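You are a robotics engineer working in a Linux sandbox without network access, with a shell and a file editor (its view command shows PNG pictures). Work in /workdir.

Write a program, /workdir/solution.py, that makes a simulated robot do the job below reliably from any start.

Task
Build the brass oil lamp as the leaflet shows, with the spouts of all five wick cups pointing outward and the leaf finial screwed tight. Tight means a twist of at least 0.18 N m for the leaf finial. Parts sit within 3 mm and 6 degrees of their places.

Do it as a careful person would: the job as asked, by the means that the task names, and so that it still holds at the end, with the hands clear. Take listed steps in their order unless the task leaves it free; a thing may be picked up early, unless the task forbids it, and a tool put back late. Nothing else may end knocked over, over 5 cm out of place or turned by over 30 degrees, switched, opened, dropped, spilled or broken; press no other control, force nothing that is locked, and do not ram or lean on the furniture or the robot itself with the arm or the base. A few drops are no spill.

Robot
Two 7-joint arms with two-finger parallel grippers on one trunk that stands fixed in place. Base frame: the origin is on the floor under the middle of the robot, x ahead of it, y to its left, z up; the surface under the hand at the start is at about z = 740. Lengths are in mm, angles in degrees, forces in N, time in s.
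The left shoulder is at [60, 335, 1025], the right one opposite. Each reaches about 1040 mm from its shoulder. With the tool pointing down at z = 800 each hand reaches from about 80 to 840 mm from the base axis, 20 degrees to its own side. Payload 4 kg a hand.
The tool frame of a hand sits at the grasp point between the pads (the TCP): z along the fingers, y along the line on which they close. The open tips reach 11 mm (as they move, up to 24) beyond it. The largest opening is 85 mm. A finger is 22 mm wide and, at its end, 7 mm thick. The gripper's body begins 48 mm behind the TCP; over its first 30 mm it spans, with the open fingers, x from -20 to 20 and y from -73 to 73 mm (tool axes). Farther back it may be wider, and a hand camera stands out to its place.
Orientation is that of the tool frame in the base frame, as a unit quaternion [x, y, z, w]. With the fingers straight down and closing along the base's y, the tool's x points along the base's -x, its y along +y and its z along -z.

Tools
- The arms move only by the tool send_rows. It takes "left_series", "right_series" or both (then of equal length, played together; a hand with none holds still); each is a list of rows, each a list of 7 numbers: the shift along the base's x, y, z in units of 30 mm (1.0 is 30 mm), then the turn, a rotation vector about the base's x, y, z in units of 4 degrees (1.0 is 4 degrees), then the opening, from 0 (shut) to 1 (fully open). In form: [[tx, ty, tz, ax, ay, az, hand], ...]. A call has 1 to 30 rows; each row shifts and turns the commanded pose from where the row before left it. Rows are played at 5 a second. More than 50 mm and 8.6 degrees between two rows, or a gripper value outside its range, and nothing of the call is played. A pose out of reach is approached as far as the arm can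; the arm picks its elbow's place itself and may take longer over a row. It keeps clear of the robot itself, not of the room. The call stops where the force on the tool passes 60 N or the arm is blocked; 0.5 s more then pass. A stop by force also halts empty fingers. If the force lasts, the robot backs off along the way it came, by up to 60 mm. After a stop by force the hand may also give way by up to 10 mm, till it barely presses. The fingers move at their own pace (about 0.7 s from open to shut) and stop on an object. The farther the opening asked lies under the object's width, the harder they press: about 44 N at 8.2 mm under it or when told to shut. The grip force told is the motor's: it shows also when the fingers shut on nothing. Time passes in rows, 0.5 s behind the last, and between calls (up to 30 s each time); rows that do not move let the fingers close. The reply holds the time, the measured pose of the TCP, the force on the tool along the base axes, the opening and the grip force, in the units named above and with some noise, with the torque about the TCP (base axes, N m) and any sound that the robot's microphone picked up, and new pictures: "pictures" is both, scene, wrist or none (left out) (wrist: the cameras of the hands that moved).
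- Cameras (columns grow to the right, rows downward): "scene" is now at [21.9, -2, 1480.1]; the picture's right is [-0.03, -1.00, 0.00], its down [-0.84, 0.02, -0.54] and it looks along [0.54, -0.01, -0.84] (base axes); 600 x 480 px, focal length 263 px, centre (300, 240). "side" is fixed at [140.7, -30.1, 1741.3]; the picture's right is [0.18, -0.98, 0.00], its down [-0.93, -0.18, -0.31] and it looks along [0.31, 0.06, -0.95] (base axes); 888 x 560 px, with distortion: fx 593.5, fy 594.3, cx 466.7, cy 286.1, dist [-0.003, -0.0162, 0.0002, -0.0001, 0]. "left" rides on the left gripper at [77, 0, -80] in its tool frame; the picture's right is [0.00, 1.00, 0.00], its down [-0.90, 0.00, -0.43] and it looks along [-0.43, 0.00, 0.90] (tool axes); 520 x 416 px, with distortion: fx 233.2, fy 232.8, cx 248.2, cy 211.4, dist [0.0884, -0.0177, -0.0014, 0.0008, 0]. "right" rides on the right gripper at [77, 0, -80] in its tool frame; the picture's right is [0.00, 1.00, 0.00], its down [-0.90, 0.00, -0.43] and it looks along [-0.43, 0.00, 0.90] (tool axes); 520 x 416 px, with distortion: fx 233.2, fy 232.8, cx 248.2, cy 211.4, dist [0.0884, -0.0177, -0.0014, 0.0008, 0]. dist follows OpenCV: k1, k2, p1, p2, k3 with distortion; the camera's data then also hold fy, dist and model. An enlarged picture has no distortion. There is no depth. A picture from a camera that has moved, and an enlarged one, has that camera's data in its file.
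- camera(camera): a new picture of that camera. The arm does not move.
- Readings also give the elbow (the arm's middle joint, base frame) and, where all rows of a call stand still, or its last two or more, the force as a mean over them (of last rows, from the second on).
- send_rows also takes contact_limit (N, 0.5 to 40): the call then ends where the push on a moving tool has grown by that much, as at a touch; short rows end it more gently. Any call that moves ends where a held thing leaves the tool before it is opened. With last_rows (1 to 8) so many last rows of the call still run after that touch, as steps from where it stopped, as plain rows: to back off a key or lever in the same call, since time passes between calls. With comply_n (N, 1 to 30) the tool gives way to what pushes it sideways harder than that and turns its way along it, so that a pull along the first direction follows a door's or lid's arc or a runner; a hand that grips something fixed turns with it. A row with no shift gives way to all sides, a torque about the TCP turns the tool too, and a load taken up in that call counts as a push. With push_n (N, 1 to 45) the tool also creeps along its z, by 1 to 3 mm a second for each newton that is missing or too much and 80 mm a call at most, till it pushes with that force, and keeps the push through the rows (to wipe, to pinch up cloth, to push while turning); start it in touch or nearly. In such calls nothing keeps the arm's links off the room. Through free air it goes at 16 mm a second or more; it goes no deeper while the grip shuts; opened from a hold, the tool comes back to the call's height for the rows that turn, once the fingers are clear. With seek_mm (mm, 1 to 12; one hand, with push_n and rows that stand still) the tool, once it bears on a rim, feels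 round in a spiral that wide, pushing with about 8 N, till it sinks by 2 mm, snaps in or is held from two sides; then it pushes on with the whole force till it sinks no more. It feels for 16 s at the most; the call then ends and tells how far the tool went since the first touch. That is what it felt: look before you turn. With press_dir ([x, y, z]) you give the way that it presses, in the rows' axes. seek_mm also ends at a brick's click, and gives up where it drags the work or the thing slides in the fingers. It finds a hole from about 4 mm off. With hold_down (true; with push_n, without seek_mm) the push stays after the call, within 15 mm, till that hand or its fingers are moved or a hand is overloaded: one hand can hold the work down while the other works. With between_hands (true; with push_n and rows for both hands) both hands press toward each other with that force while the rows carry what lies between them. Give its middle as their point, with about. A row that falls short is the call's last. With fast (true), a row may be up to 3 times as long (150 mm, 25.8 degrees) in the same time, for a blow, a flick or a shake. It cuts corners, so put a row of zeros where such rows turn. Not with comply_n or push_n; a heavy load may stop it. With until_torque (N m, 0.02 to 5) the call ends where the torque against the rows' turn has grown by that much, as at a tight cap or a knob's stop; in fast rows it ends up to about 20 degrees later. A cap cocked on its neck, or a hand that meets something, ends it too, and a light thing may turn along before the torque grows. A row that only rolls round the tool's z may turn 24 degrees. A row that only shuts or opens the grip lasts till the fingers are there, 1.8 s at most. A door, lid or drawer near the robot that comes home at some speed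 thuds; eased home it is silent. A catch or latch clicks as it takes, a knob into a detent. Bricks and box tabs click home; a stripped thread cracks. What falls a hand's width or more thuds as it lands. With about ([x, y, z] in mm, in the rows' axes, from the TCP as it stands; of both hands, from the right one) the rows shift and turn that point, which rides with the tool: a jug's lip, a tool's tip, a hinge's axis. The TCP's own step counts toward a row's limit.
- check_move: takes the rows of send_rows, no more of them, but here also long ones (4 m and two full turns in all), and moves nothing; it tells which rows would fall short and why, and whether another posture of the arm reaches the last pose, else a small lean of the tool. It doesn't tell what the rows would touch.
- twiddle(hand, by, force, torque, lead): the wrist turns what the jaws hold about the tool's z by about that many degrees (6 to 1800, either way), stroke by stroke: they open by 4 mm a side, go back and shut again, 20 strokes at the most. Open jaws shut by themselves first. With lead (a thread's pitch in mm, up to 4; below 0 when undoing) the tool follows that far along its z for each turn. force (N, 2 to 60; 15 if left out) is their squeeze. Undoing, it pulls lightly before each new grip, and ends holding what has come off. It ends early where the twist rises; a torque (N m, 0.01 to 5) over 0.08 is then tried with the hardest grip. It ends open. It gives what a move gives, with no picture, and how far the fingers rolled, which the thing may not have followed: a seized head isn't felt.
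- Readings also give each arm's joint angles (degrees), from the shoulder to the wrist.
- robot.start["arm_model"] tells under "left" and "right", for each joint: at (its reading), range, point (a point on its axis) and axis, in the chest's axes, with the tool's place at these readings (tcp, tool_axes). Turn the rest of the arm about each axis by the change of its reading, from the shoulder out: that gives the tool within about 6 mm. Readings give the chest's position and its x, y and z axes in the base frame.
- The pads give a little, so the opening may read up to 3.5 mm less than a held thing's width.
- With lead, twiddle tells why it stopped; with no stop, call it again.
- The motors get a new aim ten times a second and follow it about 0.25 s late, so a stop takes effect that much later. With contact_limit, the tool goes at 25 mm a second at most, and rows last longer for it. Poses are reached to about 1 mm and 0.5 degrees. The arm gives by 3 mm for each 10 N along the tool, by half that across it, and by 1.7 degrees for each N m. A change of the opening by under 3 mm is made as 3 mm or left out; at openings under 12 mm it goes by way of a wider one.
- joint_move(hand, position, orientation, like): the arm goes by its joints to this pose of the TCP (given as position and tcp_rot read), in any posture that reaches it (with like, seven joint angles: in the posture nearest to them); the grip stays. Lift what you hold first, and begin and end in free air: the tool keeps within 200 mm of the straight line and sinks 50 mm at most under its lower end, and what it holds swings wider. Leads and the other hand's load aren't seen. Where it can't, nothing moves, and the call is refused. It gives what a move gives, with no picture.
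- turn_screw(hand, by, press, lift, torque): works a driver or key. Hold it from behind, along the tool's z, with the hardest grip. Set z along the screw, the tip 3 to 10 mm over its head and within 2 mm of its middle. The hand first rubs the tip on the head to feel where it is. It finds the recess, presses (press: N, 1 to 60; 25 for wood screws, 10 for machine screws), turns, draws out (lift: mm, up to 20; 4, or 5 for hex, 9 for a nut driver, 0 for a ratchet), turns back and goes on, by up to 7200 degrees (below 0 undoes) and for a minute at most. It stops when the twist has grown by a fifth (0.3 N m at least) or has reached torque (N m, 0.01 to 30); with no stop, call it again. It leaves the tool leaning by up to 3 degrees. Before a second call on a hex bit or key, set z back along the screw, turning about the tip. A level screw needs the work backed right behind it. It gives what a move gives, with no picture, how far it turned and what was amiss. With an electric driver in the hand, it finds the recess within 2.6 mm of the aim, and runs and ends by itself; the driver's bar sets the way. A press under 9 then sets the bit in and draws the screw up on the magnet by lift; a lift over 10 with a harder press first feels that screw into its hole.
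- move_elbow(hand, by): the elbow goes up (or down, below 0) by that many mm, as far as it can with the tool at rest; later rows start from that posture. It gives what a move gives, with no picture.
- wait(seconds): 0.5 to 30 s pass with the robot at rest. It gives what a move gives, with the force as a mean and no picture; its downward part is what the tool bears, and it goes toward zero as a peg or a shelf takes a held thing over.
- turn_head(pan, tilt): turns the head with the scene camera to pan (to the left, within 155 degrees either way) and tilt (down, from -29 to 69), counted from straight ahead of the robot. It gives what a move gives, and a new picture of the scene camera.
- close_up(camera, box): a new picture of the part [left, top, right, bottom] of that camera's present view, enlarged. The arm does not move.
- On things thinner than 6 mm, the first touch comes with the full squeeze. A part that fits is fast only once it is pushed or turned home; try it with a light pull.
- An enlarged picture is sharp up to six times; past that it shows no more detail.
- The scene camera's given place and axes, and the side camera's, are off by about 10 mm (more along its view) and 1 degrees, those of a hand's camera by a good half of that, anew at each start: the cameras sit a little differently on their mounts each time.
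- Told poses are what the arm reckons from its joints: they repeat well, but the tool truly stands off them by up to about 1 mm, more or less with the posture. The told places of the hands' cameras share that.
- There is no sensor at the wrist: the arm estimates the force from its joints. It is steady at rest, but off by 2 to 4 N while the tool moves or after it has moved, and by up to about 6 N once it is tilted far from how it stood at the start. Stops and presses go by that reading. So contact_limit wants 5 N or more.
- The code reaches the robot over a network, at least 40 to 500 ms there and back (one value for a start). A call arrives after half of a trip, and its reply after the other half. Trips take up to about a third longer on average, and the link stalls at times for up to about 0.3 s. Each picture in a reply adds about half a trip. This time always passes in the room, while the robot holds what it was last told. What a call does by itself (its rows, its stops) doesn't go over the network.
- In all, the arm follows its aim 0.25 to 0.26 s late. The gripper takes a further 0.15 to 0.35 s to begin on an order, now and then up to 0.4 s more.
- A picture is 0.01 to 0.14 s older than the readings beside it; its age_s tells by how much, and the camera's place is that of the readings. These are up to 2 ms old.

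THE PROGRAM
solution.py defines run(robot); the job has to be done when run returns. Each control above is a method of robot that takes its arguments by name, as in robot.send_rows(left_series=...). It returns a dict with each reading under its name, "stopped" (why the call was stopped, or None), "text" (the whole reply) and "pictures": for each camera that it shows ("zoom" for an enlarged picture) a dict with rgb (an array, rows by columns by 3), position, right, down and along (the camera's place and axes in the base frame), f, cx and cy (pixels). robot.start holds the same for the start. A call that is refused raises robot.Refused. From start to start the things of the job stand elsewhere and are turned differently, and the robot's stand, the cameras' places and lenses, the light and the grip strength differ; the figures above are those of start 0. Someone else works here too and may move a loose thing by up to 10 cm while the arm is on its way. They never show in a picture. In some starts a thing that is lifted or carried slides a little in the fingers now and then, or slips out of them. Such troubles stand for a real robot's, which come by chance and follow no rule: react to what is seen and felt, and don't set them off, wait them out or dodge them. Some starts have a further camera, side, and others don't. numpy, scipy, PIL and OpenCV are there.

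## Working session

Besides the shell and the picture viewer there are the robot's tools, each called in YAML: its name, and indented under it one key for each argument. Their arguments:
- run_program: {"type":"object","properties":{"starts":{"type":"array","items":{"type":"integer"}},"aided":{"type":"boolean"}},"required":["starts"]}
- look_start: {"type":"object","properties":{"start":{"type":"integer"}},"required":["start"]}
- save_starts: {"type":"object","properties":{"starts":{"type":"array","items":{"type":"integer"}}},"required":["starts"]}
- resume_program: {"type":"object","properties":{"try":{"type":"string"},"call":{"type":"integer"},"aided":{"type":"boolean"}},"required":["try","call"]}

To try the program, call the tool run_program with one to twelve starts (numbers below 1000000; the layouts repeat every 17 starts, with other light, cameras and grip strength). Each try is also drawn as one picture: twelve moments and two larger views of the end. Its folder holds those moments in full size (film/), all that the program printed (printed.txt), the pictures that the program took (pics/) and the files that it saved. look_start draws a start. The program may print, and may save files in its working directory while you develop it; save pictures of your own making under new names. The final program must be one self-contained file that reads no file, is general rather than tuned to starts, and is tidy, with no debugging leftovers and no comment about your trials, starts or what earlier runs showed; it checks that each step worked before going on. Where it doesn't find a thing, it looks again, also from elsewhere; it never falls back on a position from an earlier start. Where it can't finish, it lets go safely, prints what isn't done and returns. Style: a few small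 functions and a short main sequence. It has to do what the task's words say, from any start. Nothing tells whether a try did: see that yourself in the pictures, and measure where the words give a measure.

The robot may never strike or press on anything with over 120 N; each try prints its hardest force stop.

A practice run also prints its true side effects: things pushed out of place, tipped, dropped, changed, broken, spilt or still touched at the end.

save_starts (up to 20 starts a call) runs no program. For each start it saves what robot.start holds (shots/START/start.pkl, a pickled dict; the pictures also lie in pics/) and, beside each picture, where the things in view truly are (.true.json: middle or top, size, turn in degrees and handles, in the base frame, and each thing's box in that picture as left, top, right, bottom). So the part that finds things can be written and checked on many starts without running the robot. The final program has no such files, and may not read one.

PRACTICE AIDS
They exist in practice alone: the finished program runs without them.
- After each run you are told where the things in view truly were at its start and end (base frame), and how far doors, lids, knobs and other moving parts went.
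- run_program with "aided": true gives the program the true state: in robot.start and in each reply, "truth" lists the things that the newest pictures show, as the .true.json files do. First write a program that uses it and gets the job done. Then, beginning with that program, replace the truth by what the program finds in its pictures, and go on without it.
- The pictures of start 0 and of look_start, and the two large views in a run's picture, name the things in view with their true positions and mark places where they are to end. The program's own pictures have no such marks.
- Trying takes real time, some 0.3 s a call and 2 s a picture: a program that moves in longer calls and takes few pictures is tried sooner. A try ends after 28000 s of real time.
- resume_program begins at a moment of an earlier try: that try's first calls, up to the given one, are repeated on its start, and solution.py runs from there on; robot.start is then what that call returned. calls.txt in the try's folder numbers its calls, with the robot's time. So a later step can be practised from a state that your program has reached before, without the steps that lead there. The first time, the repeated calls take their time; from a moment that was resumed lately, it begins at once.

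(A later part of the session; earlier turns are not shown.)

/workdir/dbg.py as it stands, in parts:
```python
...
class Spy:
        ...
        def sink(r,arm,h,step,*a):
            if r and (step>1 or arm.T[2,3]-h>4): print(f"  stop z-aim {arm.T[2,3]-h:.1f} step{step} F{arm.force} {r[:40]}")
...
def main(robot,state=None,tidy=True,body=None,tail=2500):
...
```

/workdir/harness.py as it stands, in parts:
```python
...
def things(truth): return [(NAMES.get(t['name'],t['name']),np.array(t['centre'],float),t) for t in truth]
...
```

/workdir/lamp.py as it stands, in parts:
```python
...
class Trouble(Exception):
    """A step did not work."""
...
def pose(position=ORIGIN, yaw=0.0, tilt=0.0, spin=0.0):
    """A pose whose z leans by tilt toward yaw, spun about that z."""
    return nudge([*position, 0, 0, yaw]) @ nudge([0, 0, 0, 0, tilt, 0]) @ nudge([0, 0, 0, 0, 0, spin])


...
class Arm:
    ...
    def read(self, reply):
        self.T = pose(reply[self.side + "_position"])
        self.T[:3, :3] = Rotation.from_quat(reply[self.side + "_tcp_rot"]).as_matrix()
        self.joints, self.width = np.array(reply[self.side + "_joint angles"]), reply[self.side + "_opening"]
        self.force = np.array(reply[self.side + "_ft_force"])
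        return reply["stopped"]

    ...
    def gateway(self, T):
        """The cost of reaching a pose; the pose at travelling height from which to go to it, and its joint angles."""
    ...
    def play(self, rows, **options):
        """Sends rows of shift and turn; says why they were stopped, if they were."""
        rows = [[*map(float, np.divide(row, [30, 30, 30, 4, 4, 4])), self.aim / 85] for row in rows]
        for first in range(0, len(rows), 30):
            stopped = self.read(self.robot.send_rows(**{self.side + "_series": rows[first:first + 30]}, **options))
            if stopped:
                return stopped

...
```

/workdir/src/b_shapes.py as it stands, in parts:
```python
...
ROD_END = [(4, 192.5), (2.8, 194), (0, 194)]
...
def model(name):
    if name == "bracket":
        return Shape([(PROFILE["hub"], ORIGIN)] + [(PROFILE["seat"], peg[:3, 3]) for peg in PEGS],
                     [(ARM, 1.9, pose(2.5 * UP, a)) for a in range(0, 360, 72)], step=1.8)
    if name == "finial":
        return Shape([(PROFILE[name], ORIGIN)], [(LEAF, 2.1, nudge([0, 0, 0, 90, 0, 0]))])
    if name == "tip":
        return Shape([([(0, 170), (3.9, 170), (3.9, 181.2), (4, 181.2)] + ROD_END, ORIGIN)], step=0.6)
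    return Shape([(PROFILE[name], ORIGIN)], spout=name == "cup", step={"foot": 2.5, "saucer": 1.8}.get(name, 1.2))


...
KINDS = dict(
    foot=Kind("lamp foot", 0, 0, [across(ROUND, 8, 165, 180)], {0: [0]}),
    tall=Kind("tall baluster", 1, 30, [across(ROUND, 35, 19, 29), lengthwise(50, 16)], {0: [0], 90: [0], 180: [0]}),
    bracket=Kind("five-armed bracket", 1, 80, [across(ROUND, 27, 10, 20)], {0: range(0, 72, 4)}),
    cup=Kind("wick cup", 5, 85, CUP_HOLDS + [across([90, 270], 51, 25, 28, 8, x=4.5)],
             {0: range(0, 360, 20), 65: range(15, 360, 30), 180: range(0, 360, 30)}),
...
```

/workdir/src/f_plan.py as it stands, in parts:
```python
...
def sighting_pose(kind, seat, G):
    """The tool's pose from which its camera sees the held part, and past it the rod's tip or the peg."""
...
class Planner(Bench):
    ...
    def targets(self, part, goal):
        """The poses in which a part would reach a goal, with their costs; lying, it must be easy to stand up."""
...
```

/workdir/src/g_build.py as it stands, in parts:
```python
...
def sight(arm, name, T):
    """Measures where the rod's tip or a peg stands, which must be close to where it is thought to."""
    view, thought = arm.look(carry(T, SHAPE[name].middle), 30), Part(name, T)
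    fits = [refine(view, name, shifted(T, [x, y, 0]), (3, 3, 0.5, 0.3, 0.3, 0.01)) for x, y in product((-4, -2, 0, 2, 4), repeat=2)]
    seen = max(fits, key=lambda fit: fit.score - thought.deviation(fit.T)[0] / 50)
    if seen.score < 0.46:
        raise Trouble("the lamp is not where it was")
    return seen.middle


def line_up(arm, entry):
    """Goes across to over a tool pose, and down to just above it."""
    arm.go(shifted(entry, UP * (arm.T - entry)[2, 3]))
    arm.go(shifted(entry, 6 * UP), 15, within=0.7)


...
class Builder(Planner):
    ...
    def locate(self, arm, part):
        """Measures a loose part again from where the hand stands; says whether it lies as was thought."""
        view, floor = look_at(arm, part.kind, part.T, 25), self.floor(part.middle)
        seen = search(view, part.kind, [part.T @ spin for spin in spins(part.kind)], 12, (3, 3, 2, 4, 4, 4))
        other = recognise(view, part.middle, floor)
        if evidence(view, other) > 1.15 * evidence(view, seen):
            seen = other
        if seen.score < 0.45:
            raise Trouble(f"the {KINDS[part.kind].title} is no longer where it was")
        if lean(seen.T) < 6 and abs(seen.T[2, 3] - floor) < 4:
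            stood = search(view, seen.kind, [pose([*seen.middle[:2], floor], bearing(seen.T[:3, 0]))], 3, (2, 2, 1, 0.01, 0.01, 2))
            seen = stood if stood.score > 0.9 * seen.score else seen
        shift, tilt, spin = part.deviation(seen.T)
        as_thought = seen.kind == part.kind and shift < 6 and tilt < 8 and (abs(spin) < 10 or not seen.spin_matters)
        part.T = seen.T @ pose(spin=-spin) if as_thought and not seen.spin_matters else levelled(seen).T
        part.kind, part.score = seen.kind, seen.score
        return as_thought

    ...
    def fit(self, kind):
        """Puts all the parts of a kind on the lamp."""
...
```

```bash
cd /workdir; cat src/c_vision.py src/e_bench.py src/f_plan.py; cat mk.py harness.py ov.py t4.py
```

```text
# ---------------------------------------------------------------- seeing

def crossing(tensor, normal):
    """How much more the colour changes along normal than at right angles to it."""
    (xx, xy, yy), (nx, ny) = np.moveaxis(tensor, -1, 0), np.moveaxis(normal, -1, 0)
    along = np.maximum(xx * nx * nx + 2 * xy * nx * ny + yy * ny * ny, 0)
    return np.maximum(np.sqrt(along) - np.sqrt(np.maximum(xx + yy - along, 0)), 0)


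class View:
    """An enlarged picture, its camera's pose and the colour edges in it."""

    def __init__(self, picture, mount=np.eye(4)):
        self.told = np.eye(4)
        self.told[:3] = np.array([picture[key] for key in ("right", "down", "along", "position")]).T
        self.camera = self.told @ mount
        self.f, self.centre = picture["f"], np.array([picture["cx"], picture["cy"]]) - 0.5
        self.rgb = cv2.GaussianBlur(np.float32(picture["rgb"]), (0, 0), 1.0)
        self.size = np.array(self.rgb.shape[1::-1])
        gx, gy = (cv2.Sobel(self.rgb, -1, *order, scale=1 / 8) for order in ((1, 0), (0, 1)))
        self.tensor = np.dstack([(gx * gx).sum(2), (gx * gy).sum(2), (gy * gy).sum(2)])
        self.maps = None
        self.fingers = None             # the tool's pose and its fingers' boxes, which hide what lies behind them

    def pixels(self, points, T=np.eye(4)):
        q = carry(inv(self.camera) @ T, points)
        return self.f * q[..., :2] / q[..., 2:] + self.centre

    def on_plane(self, pixel, point, normal=UP):
        """Where a pixel's ray meets a plane."""
        ray, eye = self.camera[:3, :3] @ [*(pixel - self.centre), self.f], self.camera[:3, 3]
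        return eye + ray * ((point - eye) @ normal) / (ray @ normal)

    def scale(self, point):
        """Pixels per millimetre at a point."""
        return self.f / carry(inv(self.camera), point)[2]

    def colours(self, points):
        at = np.float32(self.pixels(points))
        at[carry(inv(self.camera), points)[..., 2] < 1] = -9
        return cv2.remap(self.rgb, at, None, cv2.INTER_LINEAR)

    def edges(self, shape, T):
        """A model's edge points in this picture: in the part's frame, as pixels, and their normals."""
        points, along = shape.outline(carry(inv(T), self.camera[:3, 3]))
        at = self.pixels(points, T)
        normals = unit(self.pixels(points + 0.2 * along, T) - at)[:, ::-1] * [1, -1]
        cells = np.floor(at / (0.6 * shape.step * self.scale(carry(T, shape.middle))))
        keep = np.unique(cells @ [1, 1e4], return_index=True)[1]
        keep = keep[((at[keep] > 3) & (at[keep] < self.size - 4)).all(1)]
        if self.fingers is not None:
            tool, eye = inv(self.fingers[0]), self.camera[:3, 3]
            seen = carry(tool @ T, points[keep])
            keep = keep[~pierces(seen, carry(tool, eye) - seen, self.fingers[1])]
        return points[keep], at[keep], normals[keep]

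    def match(self, at, normals, spread):
        """For each edge point of a model, the shift along its normal to the likeliest edge, and how well that fits."""
        if not len(at):
            return np.zeros(0), np.zeros(0)
        offsets = np.arange(-int(2.5 * spread) - 3, int(2.5 * spread) + 4)
        grid = np.float32(at[:, None] + offsets[:, None] * normals[:, None])
        strength = crossing(cv2.remap(self.tensor, grid, None, cv2.INTER_LINEAR), normals[:, None])
        before, here, after = strength[:, :-2], strength[:, 1:-1], strength[:, 2:]
        peak = (here > before) & (here >= after)
        shift = offsets[1:-1] + peak * 0.5 * (before - after) / np.minimum(before - 2 * here + after, -1e-6)
        fit = peak * here ** 2 / (here ** 2 + 4.0 ** 2) * np.exp(-0.5 * (shift / spread) ** 2)
        return (fit ** 3 * shift).sum(1) / ((fit ** 3).sum(1) + 1e-12), fit.max(1)

    def edge_maps(self, scale):
        """At half size, for twelve directions, how surely a sharp edge of that direction is near."""
        if self.maps is None:
            maps = []
            for angle in range(0, 180, 15):
                strength = crossing(self.tensor, np.float32(heading(angle)[:2]))
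                sharp = np.maximum(strength - cv2.GaussianBlur(strength, (0, 0), 3.0), 0)
                near = cv2.dilate(sharp ** 2 / (sharp ** 2 + 2.0 ** 2), np.ones((3, 3)))
                maps.append(cv2.GaussianBlur(near, (0, 0), max(0.5 * scale, 1.0))[::2, ::2])
            self.maps = np.array(maps)
        return self.maps

    def slide(self, shape, T, reach, normal=UP):
        """Shifts a model in a plane, by up to reach, to where it meets the most edges; gives a score and the pose."""
        middle = carry(T, shape.middle)
        _, at, normals = self.edges(shape, T)
        if len(at) < 15:
            return 0.0, T
        maps, thin = self.edge_maps(self.scale(middle)), 1 + len(at) // 130
        steps = np.arange(-int(reach * self.scale(middle) / 2), int(reach * self.scale(middle) / 2) + 1)
        column, row = (np.clip(np.int32(at[::thin, i, None] / 2 + 0.5) + steps, 0, maps.shape[2 - i] - 1) for i in (0, 1))
        layer = np.int32(np.round(bearing(normals[::thin].T) / 15)) % 12
        support = maps.ravel()[((layer[:, None] * maps.shape[1] + row) * maps.shape[2])[:, :, None] + column[:, None]].mean(0)
        down, right = np.unravel_index(support.argmax(), support.shape)
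        place = self.on_plane(self.pixels(middle) + 2 * steps[[right, down]], middle, normal)
        return support.max() * (len(at) * shape.step / 300) ** 0.25, shifted(T, place - middle)


def align(scene, slack, spreads=(1.3, 0.9, 0.6, 0.4, 0.3)):
    """Finds the x, each within about its slack, that lays scene(x), a list of (view, shape, pose), on the edges.

    Gives x, and for each entry of the scene a score from 0 to 1 in which edges of all directions count alike.
    """
    slack, x = np.array(slack, float), np.zeros(len(slack))
    for spread in np.repeat(spreads, 2):
        found, fits = [], []
        for view, shape, T in scene(x):
            points, at, normals = view.edges(shape, T)
            scale = view.scale(carry(T, shape.middle))
            shift, fit = view.match(at, normals, max(spread * scale, 1.2))
            found.append((points, at + shift[:, None] * normals, normals / scale))
            fits.append(fit)

        def misfit(x):
            return np.concatenate([((view.pixels(points, T) - target) * normals).sum(1)
                                   for (view, _, T), (points, target, normals) in zip(scene(x), found)])

        error = misfit(x)
        slopes = np.array([misfit(x + 0.01 * d) - error for d in np.eye(len(x))]) / 0.01
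        weighted = slopes * np.concatenate(fits) / spread ** 2
        x -= 1.3 * np.linalg.solve(weighted @ slopes.T + np.diag(slack ** -2), weighted @ error + x / slack ** 2)
    sectors = [np.int32(bearing(normals.T) // 45) % 4 for _, _, normals in found]
    return x, [np.mean(np.bincount(s, fit, 4) / np.maximum(np.bincount(s, minlength=4), 4)) for s, fit in zip(sectors, fits)]


def refine(view, kind, T, slack):
    """Fits a part's pose to a picture; slack counts along and about the base's axes."""
    shape, pivot = SHAPE[kind], pose(carry(T, SHAPE[kind].middle))
    seen = inv(pivot) @ T
    x, (score,) = align(lambda x: [(view, shape, pivot @ nudge(x) @ seen)], slack)
    return Part(kind, pivot @ nudge(x) @ seen, score)


def search(view, kind, poses, reach, slack, normal=UP):
    """The best fit that starts from one of some poses, each shifted in a plane by up to reach."""
    slid = sorted((view.slide(SHAPE[kind], T, reach, normal) for T in poses), key=lambda trial: -trial[0])
    return max((refine(view, kind, T, slack) for _, T in slid[:4]), key=lambda part: part.score)


def resting_poses(kind, place, floor):
    """The ways in which a part may lie with its middle over a place."""
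    shape = SHAPE[kind]
    for tilt, spins in KINDS[kind].rests.items():
        for yaw, spin in product(range(0, 360, 15 if 60 < tilt < 120 else 30) if tilt % 180 else [0], spins):
            T = pose([*place[:2], 0], yaw, tilt, spin) @ pose(-shape.middle)
            yield shifted(T, UP * (floor - carry(T, shape.cloud)[:, 2].min()))


def recognise(view, place, floor):
    """The part near a place that explains the picture best."""
    trials = []
    for kind in ORDER:
        tried = [view.slide(SHAPE[kind], T, max(20, SHAPE[kind].radius / 2)) for T in resting_poses(kind, place, floor)]
        trials += [(score, kind, T) for score, T in sorted(tried, key=lambda t: -t[0])[:4]]
    trials.sort(key=lambda t: -t[0])
    parts = [refine(view, kind, T, (3, 3, 3, 6, 6, 10)) for _, kind, T in trials[:8]]
    return max(parts, key=lambda p: evidence(view, p))


def levelled(part):
    """A leaning part whose spin is of no account, spun so that it can be grasped with the fingers level."""
    if part.spin_matters or lean(part.T) < 5:
        return part
    return replace(part, T=pose(part.T[:3, 3], bearing(part.T[:3, 2]), lean(part.T), 90))


def evidence(view, part):
    """A part's score, weighted a little by how much of the picture it explains."""
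    return part.score * (len(view.edges(SHAPE[part.kind], part.T)[0]) * SHAPE[part.kind].step / 300) ** 0.25


def busy_spots(view):
    """Places on the table where edges of all directions meet, the strongest first."""
    scale = view.scale(view.on_plane(view.size / 2, FELT * UP))
    power = view.tensor[..., :1] + view.tensor[..., 2:]
    xx, xy, yy = cv2.split(cv2.GaussianBlur(view.tensor / (power + 10.0 ** 2), (0, 0), 9 * scale))
    busy = (xx + yy) / 2 - np.hypot((xx - yy) / 2, xy)
    peaks = np.argwhere((busy == cv2.dilate(busy, np.ones((int(18 * scale),) * 2))) & (busy > 0.1))
    return [view.on_plane(p[::-1], (FELT + 12) * UP) for p in sorted(peaks, key=lambda p: -busy[tuple(p)])]
# ---------------------------------------------------------------- the bench

MAP = np.mgrid[140:1100:2, -640:760:2]      # x and y of the cells of a plan of the table


def plan_of(views, height):
    """The table from above in the colours of the first view that shows each cell."""
    plan = np.zeros((*MAP.shape[1:], 3), np.float32)
    for view in views[::-1]:
        colours = view.colours(np.dstack([*MAP, np.full(MAP.shape[1:], height)]))
        plan = np.where(colours.min(2, keepdims=True) > 25, colours, plan)
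    return plan


def largest_patch(mask, least):
    """The x and y of the cells of a mask's largest patch, which must have an area of least."""
    mask = cv2.morphologyEx(np.uint8(mask), cv2.MORPH_OPEN, np.ones((7, 7)))
    _, labels, stats, _ = cv2.connectedComponentsWithStats(mask)
    if len(stats) < 2 or 4 * stats[1:, cv2.CC_STAT_AREA].max() < least:
        raise Trouble("the board or the leaflet does not show")
    return np.float32(MAP[:, labels == 1 + stats[1:, cv2.CC_STAT_AREA].argmax()].T)


class Bench:
    """The two arms and what is known of the table."""

    def __init__(self, robot):
        self.robot, self.arms = robot, [Arm(robot, side) for side in ("left", "right")]
        self.board = self.leaflet = self.foot = None
        self.parts = []

    def take(self, arm):
        """Gets the other arm out of this one's way."""
        self.arms[arm is self.arms[0]].park()
        return arm

    def floor(self, points, margin=0.0):
        x, y, _ = abs(carry(inv(self.board), points)).T
        return np.where((x < BOARD[0] + margin) & (y < BOARD[1] + margin), FELT, TABLE).T

    def find_board(self, views):
        red, green, blue = cv2.split(plan_of(views, FELT) + 1)
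        centre, size, angle = cv2.minAreaRect(largest_patch((red > 1.25 * green) & (green - blue < 0.3 * (red - green)), 1e5))
        if abs(np.sort(size) - 2 * BOARD + 10).max() > 40:
            raise Trouble("the board does not show whole")
        self.board = pose([*centre, FELT], (angle + 45) % 90 - 45)
        self.arms[0].wall = centre[1] + 420

    def find_leaflet(self, views):
        """Finds the line on which the leaflet stands: the longest side of its patch that faces the board."""
        red, _, blue = cv2.split(plan_of(views, TABLE) + 1)
        beyond = carry(inv(self.board), np.dstack([*MAP, MAP[0]]))[..., 0] - BOARD[0]
        wood = np.median(blue[(beyond > 10) & (beyond < 50) & (blue > 2)])
        cells = largest_patch((blue > 0.68 * red) & (blue > 1.6 * wood) & (beyond > 10) & (beyond < 300), 8000)
        hull = cv2.approxPolyDP(cv2.convexHull(cells), 4, True)[:, 0]
        a, b = max(zip(hull, np.roll(hull, 1, 0)), key=lambda side: (side[1] - side[0])[1])
        self.leaflet = inv(self.board) @ pose([*(a + b) / 2, TABLE], bearing(b - a) - 90)

    def overview(self):
        """Finds the board, the leaflet and, roughly, the lamp's foot with the head camera."""
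        for pan, tilt in ((5, 55), (-15, 60), (25, 50)):
            height, width = self.robot.turn_head(pan=pan, tilt=tilt)["pictures"]["scene"]["rgb"].shape[:2]
            box = [0.08 * width, 0.08 * height, 0.92 * width, 0.92 * height]
            view = View(self.robot.close_up(camera="scene", box=box)["pictures"]["zoom"])
            try:
                self.find_board([view])
                self.find_leaflet([view])
            except Trouble:
                continue
            disc = cv2.getStructuringElement(cv2.MORPH_ELLIPSE, (56, 56))
            bright = cv2.filter2D(plan_of([view], FELT + 10)[..., 1], -1, disc / disc.sum())
            bright[self.floor(np.dstack([*MAP, MAP[0]]), 15) < FELT] = 0
            self.foot = Part("foot", pose([*MAP.reshape(2, -1)[:, bright.argmax()], FELT]))
            return
        raise Trouble("the board does not show")

    def calibrate(self, arm):
        """Fits the seat of a hand's camera, and the foot's place, to views of the foot from three sides."""
        shape, views, taken = SHAPE["foot"], [], []
        for wanted in (52, 76, 40):
            target = carry(self.foot.T, 90 * UP)

            def cost(option):
                reach, _, joints = arm.gateway(viewing_pose(target, *option, 340))
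                crowding = sum(max(100 - abs(wrap(option[0] - yaw)), 0) for yaw, _ in taken) + abs(option[1] - wanted)
                return reach if joints is None else reach + crowding / 4 + abs(joints - arm.joints).max() / 30

            taken.append(min(product(range(0, 360, 15), (40, 52, 64, 76)), key=cost))
            self.take(arm).travel(viewing_pose(target, *taken[-1], 340))
            view = arm.look(target, 135 if views else 150)
            seen = refine(view, "foot", view.slide(shape, self.foot.T, 40)[1], (10, 10, 10, 2, 2, 0.01))
            if seen.score < 0.35:
                raise Trouble("the lamp's foot is not where it seemed")
            self.foot = Part("foot", pose([*seen.T[:2, 3], FELT]), fitted=True)
            views.append((view, inv(view.camera) @ seen.T))
        marks = np.array([ORIGIN, 190 * UP])

        def misfit(x):
            true = marks + self.foot.T[:3, 3] + [*x[6:], 0]
            gaps = [carry(view.told @ nudge(x) @ seen, marks) - true for view, seen in views]
< truncated lines 279-321 >
....pixels(spot)).min() > 7 * view.scale(spot):
                self.note(levelled(recognise(arm.look(spot, 65), spot, self.floor(spot))))
        return view

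    def note(self, new):
        """Lists a part, unless a likelier one takes its room or there are enough likelier ones of its kind."""
        kept = [part for part in self.parts if part.fitted]
        for part in sorted([part for part in self.parts + [new] if not part.fitted], key=lambda part: -part.score):
            crowded = any(norm(other.cloud - part.middle, axis=1).min() < 9 for other in kept)
            if part.score > 0.42 and not crowded and sum(other.kind == part.kind for other in kept) < KINDS[part.kind].count:
                kept.append(part)
        self.parts = kept

    def survey(self):
        """Lists the loose parts afresh; while some are missing, looks again from elsewhere."""
        self.parts = [part for part in self.parts if part.fitted]
        self.find_board([self.scan(strip, -90) for strip in (1.5, 0.5, -0.5, -1.5)])
        for strip, side in [(strip, 90) for strip in (-2, -1, 0, 1, 1.8)] + [(strip, 0) for strip in (1.5, 0.5, -0.5, -1.5)]:
            if self.missing():
                self.scan(strip, side)
# ---------------------------------------------------------------- planning

SEAT, UPRIGHT, LYING = range(3)         # where a move may take a part, the best first
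PLINTH = np.array([[x, y, 875] for x in (60, 90, 120, 150) for y in range(-480, 481, 25)])
LEAFLET = np.array([[0.36 * z, y, z] for y in range(-225, 226, 15) for z in range(0, 271, 15)])
CORNERS = np.array(list(product((0, 1), repeat=3)), bool)


@dataclass
class Move:
    cost: float
    arm: Arm
    part: Part
    grasp: Grasp
    goal: int
    target: np.ndarray


def at_entry(kind, seat):
    """A part's pose straight over its seat, where it meets the rod or its peg."""
    return shifted(seat, UP * (10 if kind == "cup" else ROD_TOP - KINDS[kind].seat))


def sighting_pose(kind, seat, G):
    """The tool's pose from which its camera sees the held part, and past it the rod's tip or the peg."""
    shape, entry = SHAPE[kind], at_entry(kind, seat)
    rise = max(55, FELT + ROD_TOP + 25 - entry[2, 3])
    T = shifted(entry @ G, rise * UP)
    side, eye = unit(T[:3, 0] * [1, 1, 0]), carry(T, CAMERA[:3, 3]) - entry[:3, 3]
    shares = np.minimum((rise + np.array([0, shape.height])) / eye[2], 0.7)
    return shifted(T, -side * max(0, *(shape.radius + 12 - eye @ side * shares) / (1 - shares)))


class Planner(Bench):
    """Chooses the arm, the grasp and the place for each move."""

    def __init__(self, robot):
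        super().__init__(robot)
        self.failed = []                # tool poses that came to nothing

    def obstacles(self, but):
        edge = [[x, y, -2] for x in (-150, 150) for y in range(-380, 381, 8)]
        edge += [[x, y, -2] for y in (-380, 380) for x in range(-150, 151, 8)]
        return np.vstack([part.cloud[::2] for part in [self.foot] + self.parts if part is not but]
                         + [PLINTH, carry(self.board @ self.leaflet, LEAFLET), carry(self.board, edge)])

    def clears_room(self, poses, boxes):
        """Which tool poses keep the hand over the table and off the wall."""
        clear = (poses[:, 2, 2] < -0.25) & (abs(poses[:, 2, 1]) < 0.5)
        if clear.any():
            corners = np.where(CORNERS, boxes[:, 1:], boxes[:, :1]).reshape(-1, 3)
            points = corners @ poses[clear, :3, :3].transpose(0, 2, 1) + poses[clear, None, :3, 3]
            clear[clear] = ((points[..., 2] > self.floor(points, 2) + 0.9) & (points[..., 1] < self.arms[0].wall + 90)).all(1)
        return clear

    def access(self, arm, T, boxes, points):
        """The cost of going down to a tool pose, by the arm's posture and by how near the hand comes to the points."""
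        cost, high, _ = arm.gateway(T)
        if high is None:
            return np.inf
        hover, points = shifted(T, HOVER * UP), points[apart(points, T[:3, 3]) < 360]
        if apart(high[:3, 3], T[:3, 3]) > 5:
            slant = (hover - high)[:3, 3] @ T[:3, :3]
            tall = points[points[:, 2] > hover[2, 3] - 70]
            cost += 2 + 30 * pierces(carry(inv(hover), tall), slant, boxes + [[-25], [25]]).any()
        points = carry(inv(T), points)
        for margin, price in ((18, 1), (7, 3), (4, 5), (1.5, np.inf)):
            points = points[pierces(points, -T[2, :3], boxes + [[-margin], [margin]])]
            cost += price if len(points) else 0
        return cost + (180 - lean(T)) / 12 + 15 * sum(close_to(T, other, 40, 25) for other in self.failed)

    def spots(self, part):
        """The three best free places on the felt for a part, with their costs."""
        grid = carry(self.board, [[x, y, 0] for x in range(-110, 111, 20) for y in range(-330, 331, 20)])
        others = np.vstack([other.cloud[::6] for other in [self.foot] + self.parts if other is not part])
        room = np.minimum(apart(grid[:, None], others).min(1), apart(grid, self.foot.middle) - 110) - SHAPE[part.kind].radius
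        cost = np.maximum(70 - room, 0) / 8 + apart(grid, part.middle) / 200 + np.maximum(330 - grid[:, 0], 0) / 20
        cost += sum(np.maximum(apart(grid, arm.shoulder) - 560, 0) for arm in self.arms) / 25
        cost[(room < 22) | (apart(grid, part.middle) < 40)] = np.inf
        for _ in range(3):
            if cost.min() < np.inf:
                yield cost.min(), grid[cost.argmin()]
                cost[apart(grid, grid[cost.argmin()]) < 70] = np.inf

    def seats(self, kind):
        if kind != "cup":
            return [self.foot.T @ pose(KINDS[kind].seat * UP, yaw) for yaw in ROUND]
        bracket, = (part for part in self.parts if part.kind == "bracket" and part.fitted)
        seats = [shifted(bracket.T @ peg, 5 * UP) for peg in PEGS]
        return [T for T in seats if not any(part.fitted and close_to(part.T, T, 10, 360) for part in self.parts)]

    def targets(self, part, goal):
        """The poses in which a part would reach a goal, with their costs; lying, it must be easy to stand up."""
        if goal == SEAT:
            return [(0, T) for T in self.seats(part.kind)]
        if goal == UPRIGHT:
            return [(cost + lift, pose(spot + lift * UP, yaw)) for cost, spot in self.spots(part) for lift in (0, 3, 6) for yaw in ROUND]
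        found, points = [], self.obstacles(part)
        for cost, spot in self.spots(part):
            for T in (T for T in resting_poses(part.kind, spot, FELT) if 60 < lean(T) < 120):
                tool = tool_pose(spot + 30 * UP, bearing(T[:3, 2]), 33)
                later = min(self.access(arm, tool, hand_boxes(30, 44), points) for arm in self.arms)
                found += [(cost + later, T @ pose(spin=spin)) for spin in ({"cup": [0], "finial": [0, 180]}.get(part.kind, ROUND))]
        return found

    def plan(self, part, goal, bound=60, targets=None, held=None):
        """The cheapest move that takes a part to a goal, or None; held names the arm and the grasp that have it."""
        targets = targets or self.targets(part, goal)
        if not targets:
            return None
        extras, targets = map(np.array, zip(*targets))
        points, best, tried, known = self.obstacles(part), Move(bound, *[None] * 5), set(), {}

        def access(arm, T, grasp):
            key = arm.side, grasp.width, tuple(np.int32(T[:3].ravel() * 7.3 + 1e5))
            if key not in known:
                known[key] = self.access(arm, T, grasp.boxes, points)
            return known[key]

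        for grasp in held[1:] if held else grasps(part.kind):
            if grasp.family in tried or (part.kind == "finial" and goal == SEAT and grasp.width > 6):
                continue
            if not (held or self.clears_room((part.T @ grasp.G)[None], grasp.boxes)[0]):
                continue
            clear = np.flatnonzero(self.clears_room(targets @ grasp.G, grasp.boxes))
            for arm in (held[:1] if held else self.arms) if len(clear) else ():
                tried.add(grasp.family)
                cost = 0 if held else grasp.cost + 1.5 * arm.parked + access(arm, part.T @ grasp.G, grasp)
                for i in clear[cost + extras[clear] < best.cost]:
                    total = cost + extras[i] + access(arm, targets[i] @ grasp.G, grasp)
                    if total < best.cost and goal == SEAT:
                        total += arm.gateway(sighting_pose(part.kind, targets[i], grasp.G))[0] / 2
                    if total < best.cost:
                        best = Move(total, arm, part, grasp, goal, targets[i])
        return best if best.arm else None

    def choose(self, options, held=None):
        """The best move among options of a part, a goal and a surcharge for the work that it leaves."""
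        best, bound = None, 100
        for part, goal, surcharge in options:
            move = bound - surcharge > 12 and self.plan(part, goal, min(bound - surcharge, 60), held=held)
            if move:
                best, bound = move, move.cost + surcharge
        return best

    def loose(self):
        return sorted((part for part in self.parts if not part.fitted), key=lambda part: apart(part.middle, self.foot.middle))

    def tidying_move(self):
        """A move that stands a lying part up, or takes one from where the lamp's arms will overhang it."""
        lying = [part for part in self.loose() if lean(part.T) > 45]
        near = [part for part in self.loose() if KINDS[part.kind].seat > 80 and apart(part.middle, self.foot.middle) < 135]
        moves = (self.choose([(part, UPRIGHT, 0), (part, LYING, 22 + 40 * part.laid)][:1 + (part in lying)]) for part in dict.fromkeys(near + lying))
        return next(filter(None, moves), None)

    def next_move(self, kind):
        """A move toward seating a part of a kind: its own if it has one, else one that takes a neighbour away."""
        wanted = [part for part in self.loose() if part.kind == kind]
        near = [part for part in self.loose() if part.kind != kind and any(apart(part.cloud, w.middle).min() < 90 for w in wanted)]
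        return self.choose([*product(wanted, [SEAT], [0]), *product(wanted, [UPRIGHT], [18]),
                            *product(wanted, [LYING], [40]), *product(near, [UPRIGHT], [45])])

    def foot_spot(self):
        """Where the foot would stand well: all on the felt, in reach, and with a free way there."""
        here = self.foot.T[:3, 3]
        grid = here + [[x, y, 0] for x in range(-200, 201, 10) for y in range(-200, 201, 10)]
        others = np.vstack([part.cloud[::8] for part in self.parts]) - here
        ways = (grid - here)[:, None]
        nearest = np.clip((others * ways).sum(2) / (norm(ways, axis=2) ** 2 + 1e-9), 0, 1)[..., None] * ways
        inside = (BOARD - abs(carry(inv(self.board), grid)[:, :2])).min(1)
        near, far = np.sort([apart(grid, arm.shoulder) for arm in self.arms], axis=0)
        cost = (np.maximum(55 - inside, 0) / 2 + np.maximum(abs(near - 470) - 120, 0) / 3 + np.maximum(far - 660, 0) / 20
                + np.maximum(105 - apart(ways, others).min(1), 0) / 8)
        cost += (apart(grid, here) > 0) * (5 + apart(grid, here) / 30 + 1e3 * (apart(nearest, others).min(1) < 68))
        return grid[cost.argmin()]
import glob
open('/workdir/lamp.py','w').write('\n\n\n'.join(open(f).read().strip('\n') for f in sorted(glob.glob('/workdir/src/*.py')))+'\n')
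"""dev only: logs calls"""
import pickle, time, traceback, numpy as np
NAMES={'copper drip saucer':'saucer','five-armed bracket':'bracket','fluted bead':'bead','leaf finial':'finial','oil lamp foot':'foot','short baluster':'short','spouted wick cup':'cup','tall baluster':'tall','leaflet':'leaflet','red felt board':'board'}
class Proxy:
    def __init__(s,robot):
        s._r=robot; s.start=robot.start; s.Refused=robot.Refused; s.calls=[]; s.last=robot.start; s.truth=[]; s.t=0; s._truth(robot.start)
    def _truth(s,r):
        for t in r.get('truth') or []:
            s.truth=[u for u in s.truth if not(u['name']==t['name'] and (t['name']!='spouted wick cup' or np.linalg.norm(np.subtract(u['centre'],t['centre']))<15))]+[t]
    def __getattr__(s,name):
        f=getattr(s._r,name)
        def call(**k):
            try: r=f(**k)
            except s.Refused as e:
                s.calls.append((name,k,None)); raise
            s.calls.append((name,k,r)); s.last=r; s.t=r.get('t',s.t); s._truth(r); return r
        return call
def things(truth): return [(NAMES.get(t['name'],t['name']),np.array(t['centre'],float),t) for t in truth]
def compare(parts,truth,lamp):
    out=[]; used=set()
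    for k,c,t in things(truth):
        if k in('leaflet','board','foot'): continue
        near=[p for p in parts if np.linalg.norm(p.middle[:2]-c[:2])<22]
        if not near: out.append(f'MISS {k} {c} t{t["tilt"]}'); continue
        for p in near:
            used.add(id(p))
            bad=p.kind!=k or abs(lamp.lean(p.T)-t['tilt'])>12
            out.append(('BAD ' if bad else '')+f'{k}/{t["tilt"]}:'+(f'{p.kind}/{lamp.lean(p.T):.0f}' if bad else '')+f'{p.score:.2f}')
    for p in parts:
        if id(p) not in used: out.append(f'FALSE {p.kind} {p.middle.round()} {p.score:.2f}')
    return ' '.join(out)
"""python3 ov.py RUN i j k ... : overlays of the best fit on logged looks"""
import sys
from load import *
d=glob.glob('runs/'+sys.argv[1]+'*')[0]; L=load(d)['log']; ims=[]
for a in sys.argv[2:]:
    e=L[int(a)]; v=view(e); v.fingers=e['T'],hand_boxes(e['width']-3,e['width'])[:6]
    f=max(e['fits'],key=lambda f:f[2]) if e['fits'] else None
    im=overlay(v,[(SHAPE[f[0]],f[1])] if f else [])
    cv2.putText(im,f"{a} {f and f[0]} {f and round(f[2],2)}",(5,20),0,.7,(255,255,0),2); ims.append(im)
mont(ims,'pics/ov.png',min(3,len(ims)))
"""replays sight / in_hand on logged looks"""
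import os; os.environ['OMP_NUM_THREADS']=os.environ['OPENBLAS_NUM_THREADS']='1'
from load import *
import lamp,sys,time
np.set_printoptions(precision=1,suppress=True,linewidth=160)
class A:
    holding=True
    def __init__(s,e): s.e=e; s.T=e['T']
    def look(s,*a):
        v=view(s.e); v.fingers=s.T,hand_boxes(s.e['width']-3,s.e['width'])[:6]; return v
rec=[]; r0=lamp.refine
def rr(*a):
    p=r0(*a); rec.append(p); return p
lamp.refine=rr
for run in sys.argv[1:]:
  L=load(glob.glob(f'runs/{run}*')[0])['log']
  for i,e in enumerate(L):
    if e['fits'] and e['fits'][0][0] in('tip','seat'):
        k=e['fits'][0][0]; old=max(e['fits'],key=lambda f:f[2]); T=pose(e['point'])@pose(-SHAPE[k].middle) if k=='tip' else pose(e['point'])@pose(-SHAPE[k].middle)
        if k=='tip': T[2,3]=750
        out=[]
        for sh in ([0,0,0],[25,10,0],[-12,-15,0]):
            rec.clear(); t0=time.time()
            try: p=sight(A(e),k,shifted(T,sh))
            except Trouble: p=None
            b=max(rec,key=lambda p:p.score); out.append(f"{b.score:.2f} {b.middle-e['point']}" if not any(sh) else f"{b.score:.2f}")
        print(run,i,k,f'old {old[2]:.2f}',*out,f'{time.time()-t0:.1f}s')
```

```bash
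cd /workdir; sed -n 95,145p src/e_bench.py; cat load.py; sed -i 's/(3.9, 181.2), (4, 181.2)\] + ROD_END/(3.9, 183.5), (4, 183.5)] + ROD_END/' src/b_shapes.py; python3 mk.py; python3 t4.py 017 015 | grep tip; sed -i 's/\[(0, 170), (3.9, 170), (3.9, 183.5), (4, 183.5)\] + ROD_END/[(0, 170), (4, 170)] + ROD_END/' src/b_shapes.py; python3 mk.py; grep -n '"tip"' src/b_shapes.py;  python3 t4.py 017 015 | grep tip; nproc; free -g
```

```text
            views.append((view, inv(view.camera) @ seen.T))
        marks = np.array([ORIGIN, 190 * UP])

        def misfit(x):
            true = marks + self.foot.T[:3, 3] + [*x[6:], 0]
            gaps = [carry(view.told @ nudge(x) @ seen, marks) - true for view, seen in views]
            return np.r_[np.ravel(gaps), x[:6] / [10, 10, 10, 1, 1, 1]]

        start = least_squares(misfit, np.zeros(8)).x

        def scene(x):
            for view, _ in views:
                view.camera = view.told @ nudge(start + x)
            return [(view, shape, shifted(self.foot.T, [*(start + x)[6:], 0])) for view, _ in views]

        x, scores = align(scene, [2, 2, 2, 0.4, 0.4, 0.4, 2, 2])
        if min(scores) < 0.3:
            raise Trouble("the views of the lamp's foot disagree")
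        arm.mount, self.foot.T = nudge(start + x), scene(x)[0][2]

    def find_lamp(self):
        """Looks whether the lamp has been shifted, from a second side if need be."""
        target = carry(self.foot.T, 40 * UP)
        options = [(arm, viewing_pose(target, yaw, 45, 400)) for arm in self.arms for yaw in range(0, 360, 30)]
        for arm, T in sorted(options, key=lambda o: o[0].gateway(o[1])[0] + 5 * o[0].parked)[:6:3]:
            self.take(arm).travel(T)
            rough = search(arm.look(target, 200), "foot", [self.foot.T], 120, (5, 5, 0.5, 0.1, 0.1, 0.01))
            seen = search(arm.look(rough.middle, 125), "foot", [rough.T], 8, (3, 3, 0.5, 0.1, 0.1, 0.01))
            if seen.score > 0.3:
                by = (seen.middle - self.foot.middle) * [1, 1, 0]
                for part in [self.foot] + [part for part in self.parts if part.fitted]:
                    part.T = shifted(part.T, by)
                return

    def missing(self):
        return [kind for kind in KINDS if sum(part.kind == kind for part in self.parts) < KINDS[kind].count]

    def scan(self, strip, side):
        """Looks at a strip of the table from above and adds the loose parts in it to the list."""
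        centre = carry(self.board, [0, 240 * strip, 0])
        options = [(arm, viewing_pose(centre, side * arm.sign + turn, 76.5, 400), turn)
                   for arm in self.arms for turn in (0, -20, 20, 180)]
        arm, T, _ = min(options, key=lambda o: o[0].gateway(o[1])[0] + apart(o[0].shoulder, centre) / 30 + abs(o[2]) / 4)
        self.take(arm).travel(T)
        view = arm.look(centre, 235)
        for spot in busy_spots(view):
            x, y, _ = carry(inv(self.board), spot)
            known = view.pixels(np.vstack([part.cloud for part in [self.foot] + self.parts if part.fitted or part.score > 0.55]))
            if abs(y - 240 * strip) < 140 and abs(x) < BOARD[0] + 130 and apart(known, view.pixels(spot)).min() > 7 * view.scale(spot):
                self.note(levelled(recognise(arm.look(spot, 65), spot, self.floor(spot))))
        return view
import pickle,glob,numpy as np
from lamp import *
import harness
from mont import mont
def load(d): return pickle.load(open(d+'/log.pkl','rb'))
def view(e): return View(e['pic'],e['mount'])
def overlay(view,items,flip=True,up=1):
    im=np.clip(view.rgb,0,255).astype(np.uint8)
    if up!=1: im=cv2.resize(im,None,fx=up,fy=up,interpolation=cv2.INTER_CUBIC)
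    for shape,T in items:
        p,at,n=view.edges(shape,T)
        if not len(p): continue
        s,w=view.match(at,n,max(1.2,.3*view.scale(carry(T,shape.middle))))
        for a,ww in zip(at,w): cv2.circle(im,tuple(np.int32(((a+.5)*up-.5)*8)),8,(0,255,0) if ww>.4 else (0,80,255),-1,shift=3)
    return im[::-1,::-1].copy() if flip else im
def emulate(e,point,radius):
    base=e['pic']; v=view(e); q=carry(inv(v.camera),point); f=min(6*233.2,208*q[2]/radius)
    cx,cy=260-f*q[0]/q[2],208-f*q[1]/q[2]
    U,V=np.meshgrid(np.arange(520,dtype=np.float32),np.arange(416,dtype=np.float32)); X,Y=(U+.5-cx)/f,(V+.5-cy)/f
    out=None; best=np.zeros((416,520))
    for t in [base]+e['tiles']:
        u,w=np.float32(X*t['f']+t['cx']-.5),np.float32(Y*t['f']+t['cy']-.5)
        inner=np.minimum(np.minimum(u,519-u),np.minimum(w,415-w))
        if out is not None and not (inner>best).any(): continue
        src=t['rgb'] if t['f']<1.4*f else cv2.GaussianBlur(t['rgb'],(0,0),.4*t['f']/f)
        im=cv2.remap(src,u,w,cv2.INTER_CUBIC)
        if out is None: out=im; ref=im.astype(float); continue
        ok=(inner>3)&(ref.max(2)<200)&(im.max(2)<200)
        if ok.sum()>200: im=np.uint8(np.clip(im*(ref[ok].mean()/im[ok].mean()),0,255))
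        m=inner>best; out[m]=im[m]; best=np.maximum(best,inner)
    v=View(dict(base,rgb=out,f=f,cx=cx,cy=cy),e['mount']); v.raw=out; return v

def truth_pose(k,c,t):
    """rough pose from truth (lean direction unknown for slight tilts)"""
    T=pose(c,t['yaw']-90,t['tilt'],90 if k=='finial' else 0)
    if k=='cup' and t['tilt']==0: T=T@pose([-4,0,0])
    return T@pose(-SHAPE[k].middle)
def side(v,T,w,z0,z1,s=10,shape=None):
    C,A=v.camera[:3,3],v.camera[:3,:3]; O,ax=T[:3,3],T[:3,2]; u=unit(np.cross(ax,C-O))
    K=np.array([[v.f,0,v.centre[0]],[0,v.f,v.centre[1]],[0,0,1]]); M=K@A.T@np.c_[u/s,-ax/s,O-u*w+ax*z1-C]
    im=cv2.warpPerspective(np.uint8(v.rgb),M,(int(2*w*s),int((z1-z0)*s)),flags=cv2.WARP_INVERSE_MAP|cv2.INTER_CUBIC)
    if shape is not None:
        p,at,n=v.edges(shape,T); q=np.c_[at,np.ones(len(at))]@inv(M).T
        for a in q[:,:2]/q[:,2:]: cv2.circle(im,tuple(np.int32(a*8)),10,(0,255,255),-1,shift=3)
    for z in range(0,int(z1),5): cv2.putText(im,'-%d'%z,(0,int((z1-z)*s)+4),0,.4,(255,255,255),1)
    return im
X={'left':np.array([0.45,4.85,-7.15,-0.16,-0.67,-0.33]),'right':np.array([1.55,-2.2,-6.08,0.29,0.37,0.43])}
def near(i):
    global NL
    if 'NL' not in globals(): NL=pickle.load(open('runs/007_start0/log.pkl','rb'))
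    return View(NL[i],nudge(X[NL[i]['hand']]))
def multi(views,k,T,slack=(3,3,1.5,3,3,5)):
    x,f=align(lambda x:[(v,SHAPE[k],T@nudge(x)) for v in views],slack); return T@nudge(x),np.round(f,2)
017 11 tip old 0.69 0.77 [ 0.6 -1.   0.1] 0.21 0.12 0.4s
017 15 tip old 0.69 0.75 [ 0.6 -0.8  0.5] 0.14 0.27 0.3s
017 39 tip old 0.41 0.71 [-0.9 -0.5  0. ] 0.33 0.26 0.3s
017 46 tip old 0.20 0.18 [-0.5 -2.5  0. ] 0.19 0.24 0.3s
017 78 tip old 0.84 0.88 [ 1.3 -0.9 -0. ] 0.19 0.17 0.3s
017 82 tip old 0.63 0.73 [0.8 0.7 0.3] 0.37 0.28 0.3s
017 86 tip old 0.69 0.73 [1.6 0.9 0.1] 0.18 0.16 0.3s
017 90 tip old 0.64 0.69 [ 1.1 -0.   0.3] 0.20 0.13 0.3s
015 3 tip old 0.70 0.75 [ 0.6 -0.7  0.3] 0.18 0.26 0.3s
015 27 tip old 0.67 0.75 [0.2 0.9 0.3] 0.20 0.34 0.3s
015 31 tip old 0.64 0.73 [-0.   0.3  0.2] 0.35 0.34 0.3s
015 35 tip old 0.87 0.88 [0.9 0.5 0.1] 0.21 0.11 0.3s
112:    if name == "tip":
117:SHAPE = {name: model(name) for name in ("foot", "tip", "seat", "tall", "bracket", "cup", "short", "saucer", "bead", "finial")}
017 11 tip old 0.69 0.69 [ 0.6 -0.9 -0.1] 0.26 0.10 0.3s
017 15 tip old 0.69 0.69 [ 0.7 -0.7  0.2] 0.14 0.28 0.3s
017 39 tip old 0.41 0.63 [-0.8 -0.5 -0.2] 0.32 0.27 0.3s
017 46 tip old 0.20 0.20 [-0.2  0.1 -0. ] 0.14 0.21 0.3s
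017 78 tip old 0.84 0.85 [ 1.3 -0.8 -0.1] 0.26 0.17 0.3s
017 82 tip old 0.63 0.63 [0.8 0.6 0.2] 0.41 0.34 0.3s
017 86 tip old 0.69 0.69 [1.7 0.9 0.2] 0.22 0.20 0.3s
017 90 tip old 0.64 0.64 [ 1.1 -0.   0.2] 0.24 0.14 0.3s
015 3 tip old 0.70 0.70 [ 0.7 -0.7  0.3] 0.21 0.28 0.3s
015 27 tip old 0.67 0.67 [0.2 0.8 0.2] 0.22 0.42 0.3s
015 31 tip old 0.64 0.64 [-0.   0.3  0.1] 0.38 0.33 0.3s
015 35 tip old 0.87 0.88 [0.9 0.5 0.1] 0.22 0.11 0.3s
2
               total        used        free      shared  buff/cache   available
Mem:               3           0           3           0           0           3
Swap:              0           0           0
```

```bash
cd /workdir; python3 - <<'E'
import re
def sub(f,a,b):
    s=open(f).read(); assert s.count(a)==1,(f,a,s.count(a)); open(f,'w').write(s.replace(a,b))
sub('src/b_shapes.py','[(0, 170), (4, 170)] + ROD_END','[(0, 170), (3.9, 170), (3.9, 183.5), (4, 183.5)] + ROD_END')
sub('src/g_build.py','if seen.score < 0.46:','if seen.score < 0.48:')
sub('src/g_build.py','''        if seen.score < 0.45:
            raise Trouble(f"the {KINDS[part.kind].title} is no longer where it was")
        if lean''','''        if lean''')
sub('src/g_build.py','''        part.T = seen.T @ pose(spin=-spin) if as_thought''','''        if seen.score < (0.36 if as_thought else 0.45):
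            raise Trouble(f"the {KINDS[part.kind].title} is no longer where it was")
        part.T = seen.T @ pose(spin=-spin) if as_thought''')
sub('src/f_plan.py','''                        total += arm.gateway(sighting_pose(part.kind, targets[i], grasp.G))[0] / 2
''','''                        more, _, joints = arm.gateway(sighting_pose(part.kind, targets[i], grasp.G))
                        total += more / 2
                        if part.kind == "finial" and more < np.inf:
                            total += (arm.sign * joints[6] + 160) / 12
''')
E
cat > ed.py <<'E'
def sub(f,a,b):
    f='/workdir/src/'+[x for x in __import__('os').listdir('/workdir/src') if x.startswith(f)][0] if len(f)==1 else f
    s=open(f).read(); assert s.count(a)==1,(f,a,s.count(a)); open(f,'w').write(s.replace(a,b))
E
python3 mk.py
cat > solution.py <<'E'
from dbg import *
def body(b,spy):
    R=spy.robot
    def st(arm,tag,r=None):
        L=R.last; x=R.camera(camera=arm.side)
        tr={k:(c,t) for k,c,t in harness.things(x['truth'])}
        s=' '.join(f"{k}{tr[k][0]}t{tr[k][1]['tilt']}y{tr[k][1]['yaw']}" for k in('finial','foot') if k in tr)
        print(tag,arm.T[:3,3],f'j7 {arm.joints[6]:.0f} j1 {arm.joints[0]:.0f} w{arm.width}',arm.force,L.get(arm.side+'_wrist_torque'),s,r or '')
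    def roll(arm,deg,step,**o):
        n=int(np.ceil(abs(deg)/step)); return arm.play([[0,0,0,0,0,-deg/n]]*n,**o)
    def screw(arm,entry,seat):
        line_up(arm,entry); st(arm,'up'); print('entry',entry[:3,3],len(R.calls))
        r=arm.sink(entry[2,3]-6,1.0,6); st(arm,'touch',r)
        r=roll(arm,135,8,until_torque=0.2); st(arm,'turn',r)
        r=roll(arm,135,8,until_torque=0.2); st(arm,'turn',r)
        print('calls',len(R.calls))
        raise SystemExit
    lamp.screw_on=screw
    b.fit('finial')
def run(robot): main(robot,'017_start12/state403.pkl',body=body,tail=2500)
E
```

```text
(no output)
```

resume_program:
  try: "017_start12"
  call: 460
  aided: true

```text
start 12: the program crashed; ended at 1118 s after 0 calls; force stops 0; side effects: none; picture: runs/018_start12/film.png
truly, at the start (base frame, mm): oil lamp foot middle [487.0, 53.0, 847.0], turned 99.0 degrees; tall baluster middle [328.0, 154.0, 775.0], turned -11.0 degrees; five-armed bracket middle [523.0, 237.0, 760.0], turned 111.0 degrees; short baluster middle [587.0, 104.0, 770.0], turned -14.0 degrees; copper drip saucer middle [582.0, -90.0, 763.0], turned 174.0 degrees; fluted bead middle [503.0, 377.0, 758.0], turned -95.0 degrees; spouted wick cup middle [291.0, -81.0, 755.0], turned -73.0 degrees; spouted wick cup middle [354.0, -258.0, 765.0], turned 134.0 degrees; spouted wick cup middle [429.0, -316.0, 765.0], turned -5.0 degrees; spouted wick cup middle [554.0, -233.0, 765.0], turned -138.0 degrees; spouted wick cup middle [348.0, 350.0, 765.0], turned 139.0 degrees; leaf finial middle [423.0, -56.0, 759.0], turned -32.0 degrees; red felt board middle [451.0, 69.0, 745.0], turned -87.0 degrees; leaflet middle [816.0, 69.0, 873.0], turned -97.0 degrees
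truly, at the end (base frame, mm): oil lamp foot middle [487.0, 53.0, 847.0], turned 99.0 degrees; tall baluster middle [487.0, 53.0, 805.0], turned -8.0 degrees; five-armed bracket middle [493.0, 53.0, 840.0], turned 96.0 degrees; short baluster middle [488.0, 53.0, 870.0], turned 158.0 degrees; copper drip saucer middle [488.0, 54.0, 903.0], turned 54.0 degrees; fluted bead middle [488.0, 53.0, 924.0], turned -96.0 degrees; spouted wick cup middle [554.0, 60.0, 850.0], turned 97.0 degrees; spouted wick cup middle [515.0, -8.0, 850.0], turned 23.0 degrees; spouted wick cup middle [438.0, 7.0, 850.0], turned -47.0 degrees; spouted wick cup middle [429.0, 85.0, 850.0], turned -119.0 degrees; spouted wick cup middle [501.0, 119.0, 850.0], turned 166.0 degrees; leaf finial middle [428.0, -101.0, 778.0], turned -129.0 degrees; red felt board middle [451.0, 69.0, 745.0], turned -87.0 degrees; leaflet middle [816.0, 69.0, 873.0], turned -97.0 degrees
Traceback (most recent call last):
  File "solution.py", line 1, in <module>
    from dbg import *
ModuleNotFoundError: No module named 'dbg'
```

```bash
cd /workdir; sed -i '1i import sys; sys.path.insert(0,"/workdir")' solution.py
```

```text
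(no output)
```

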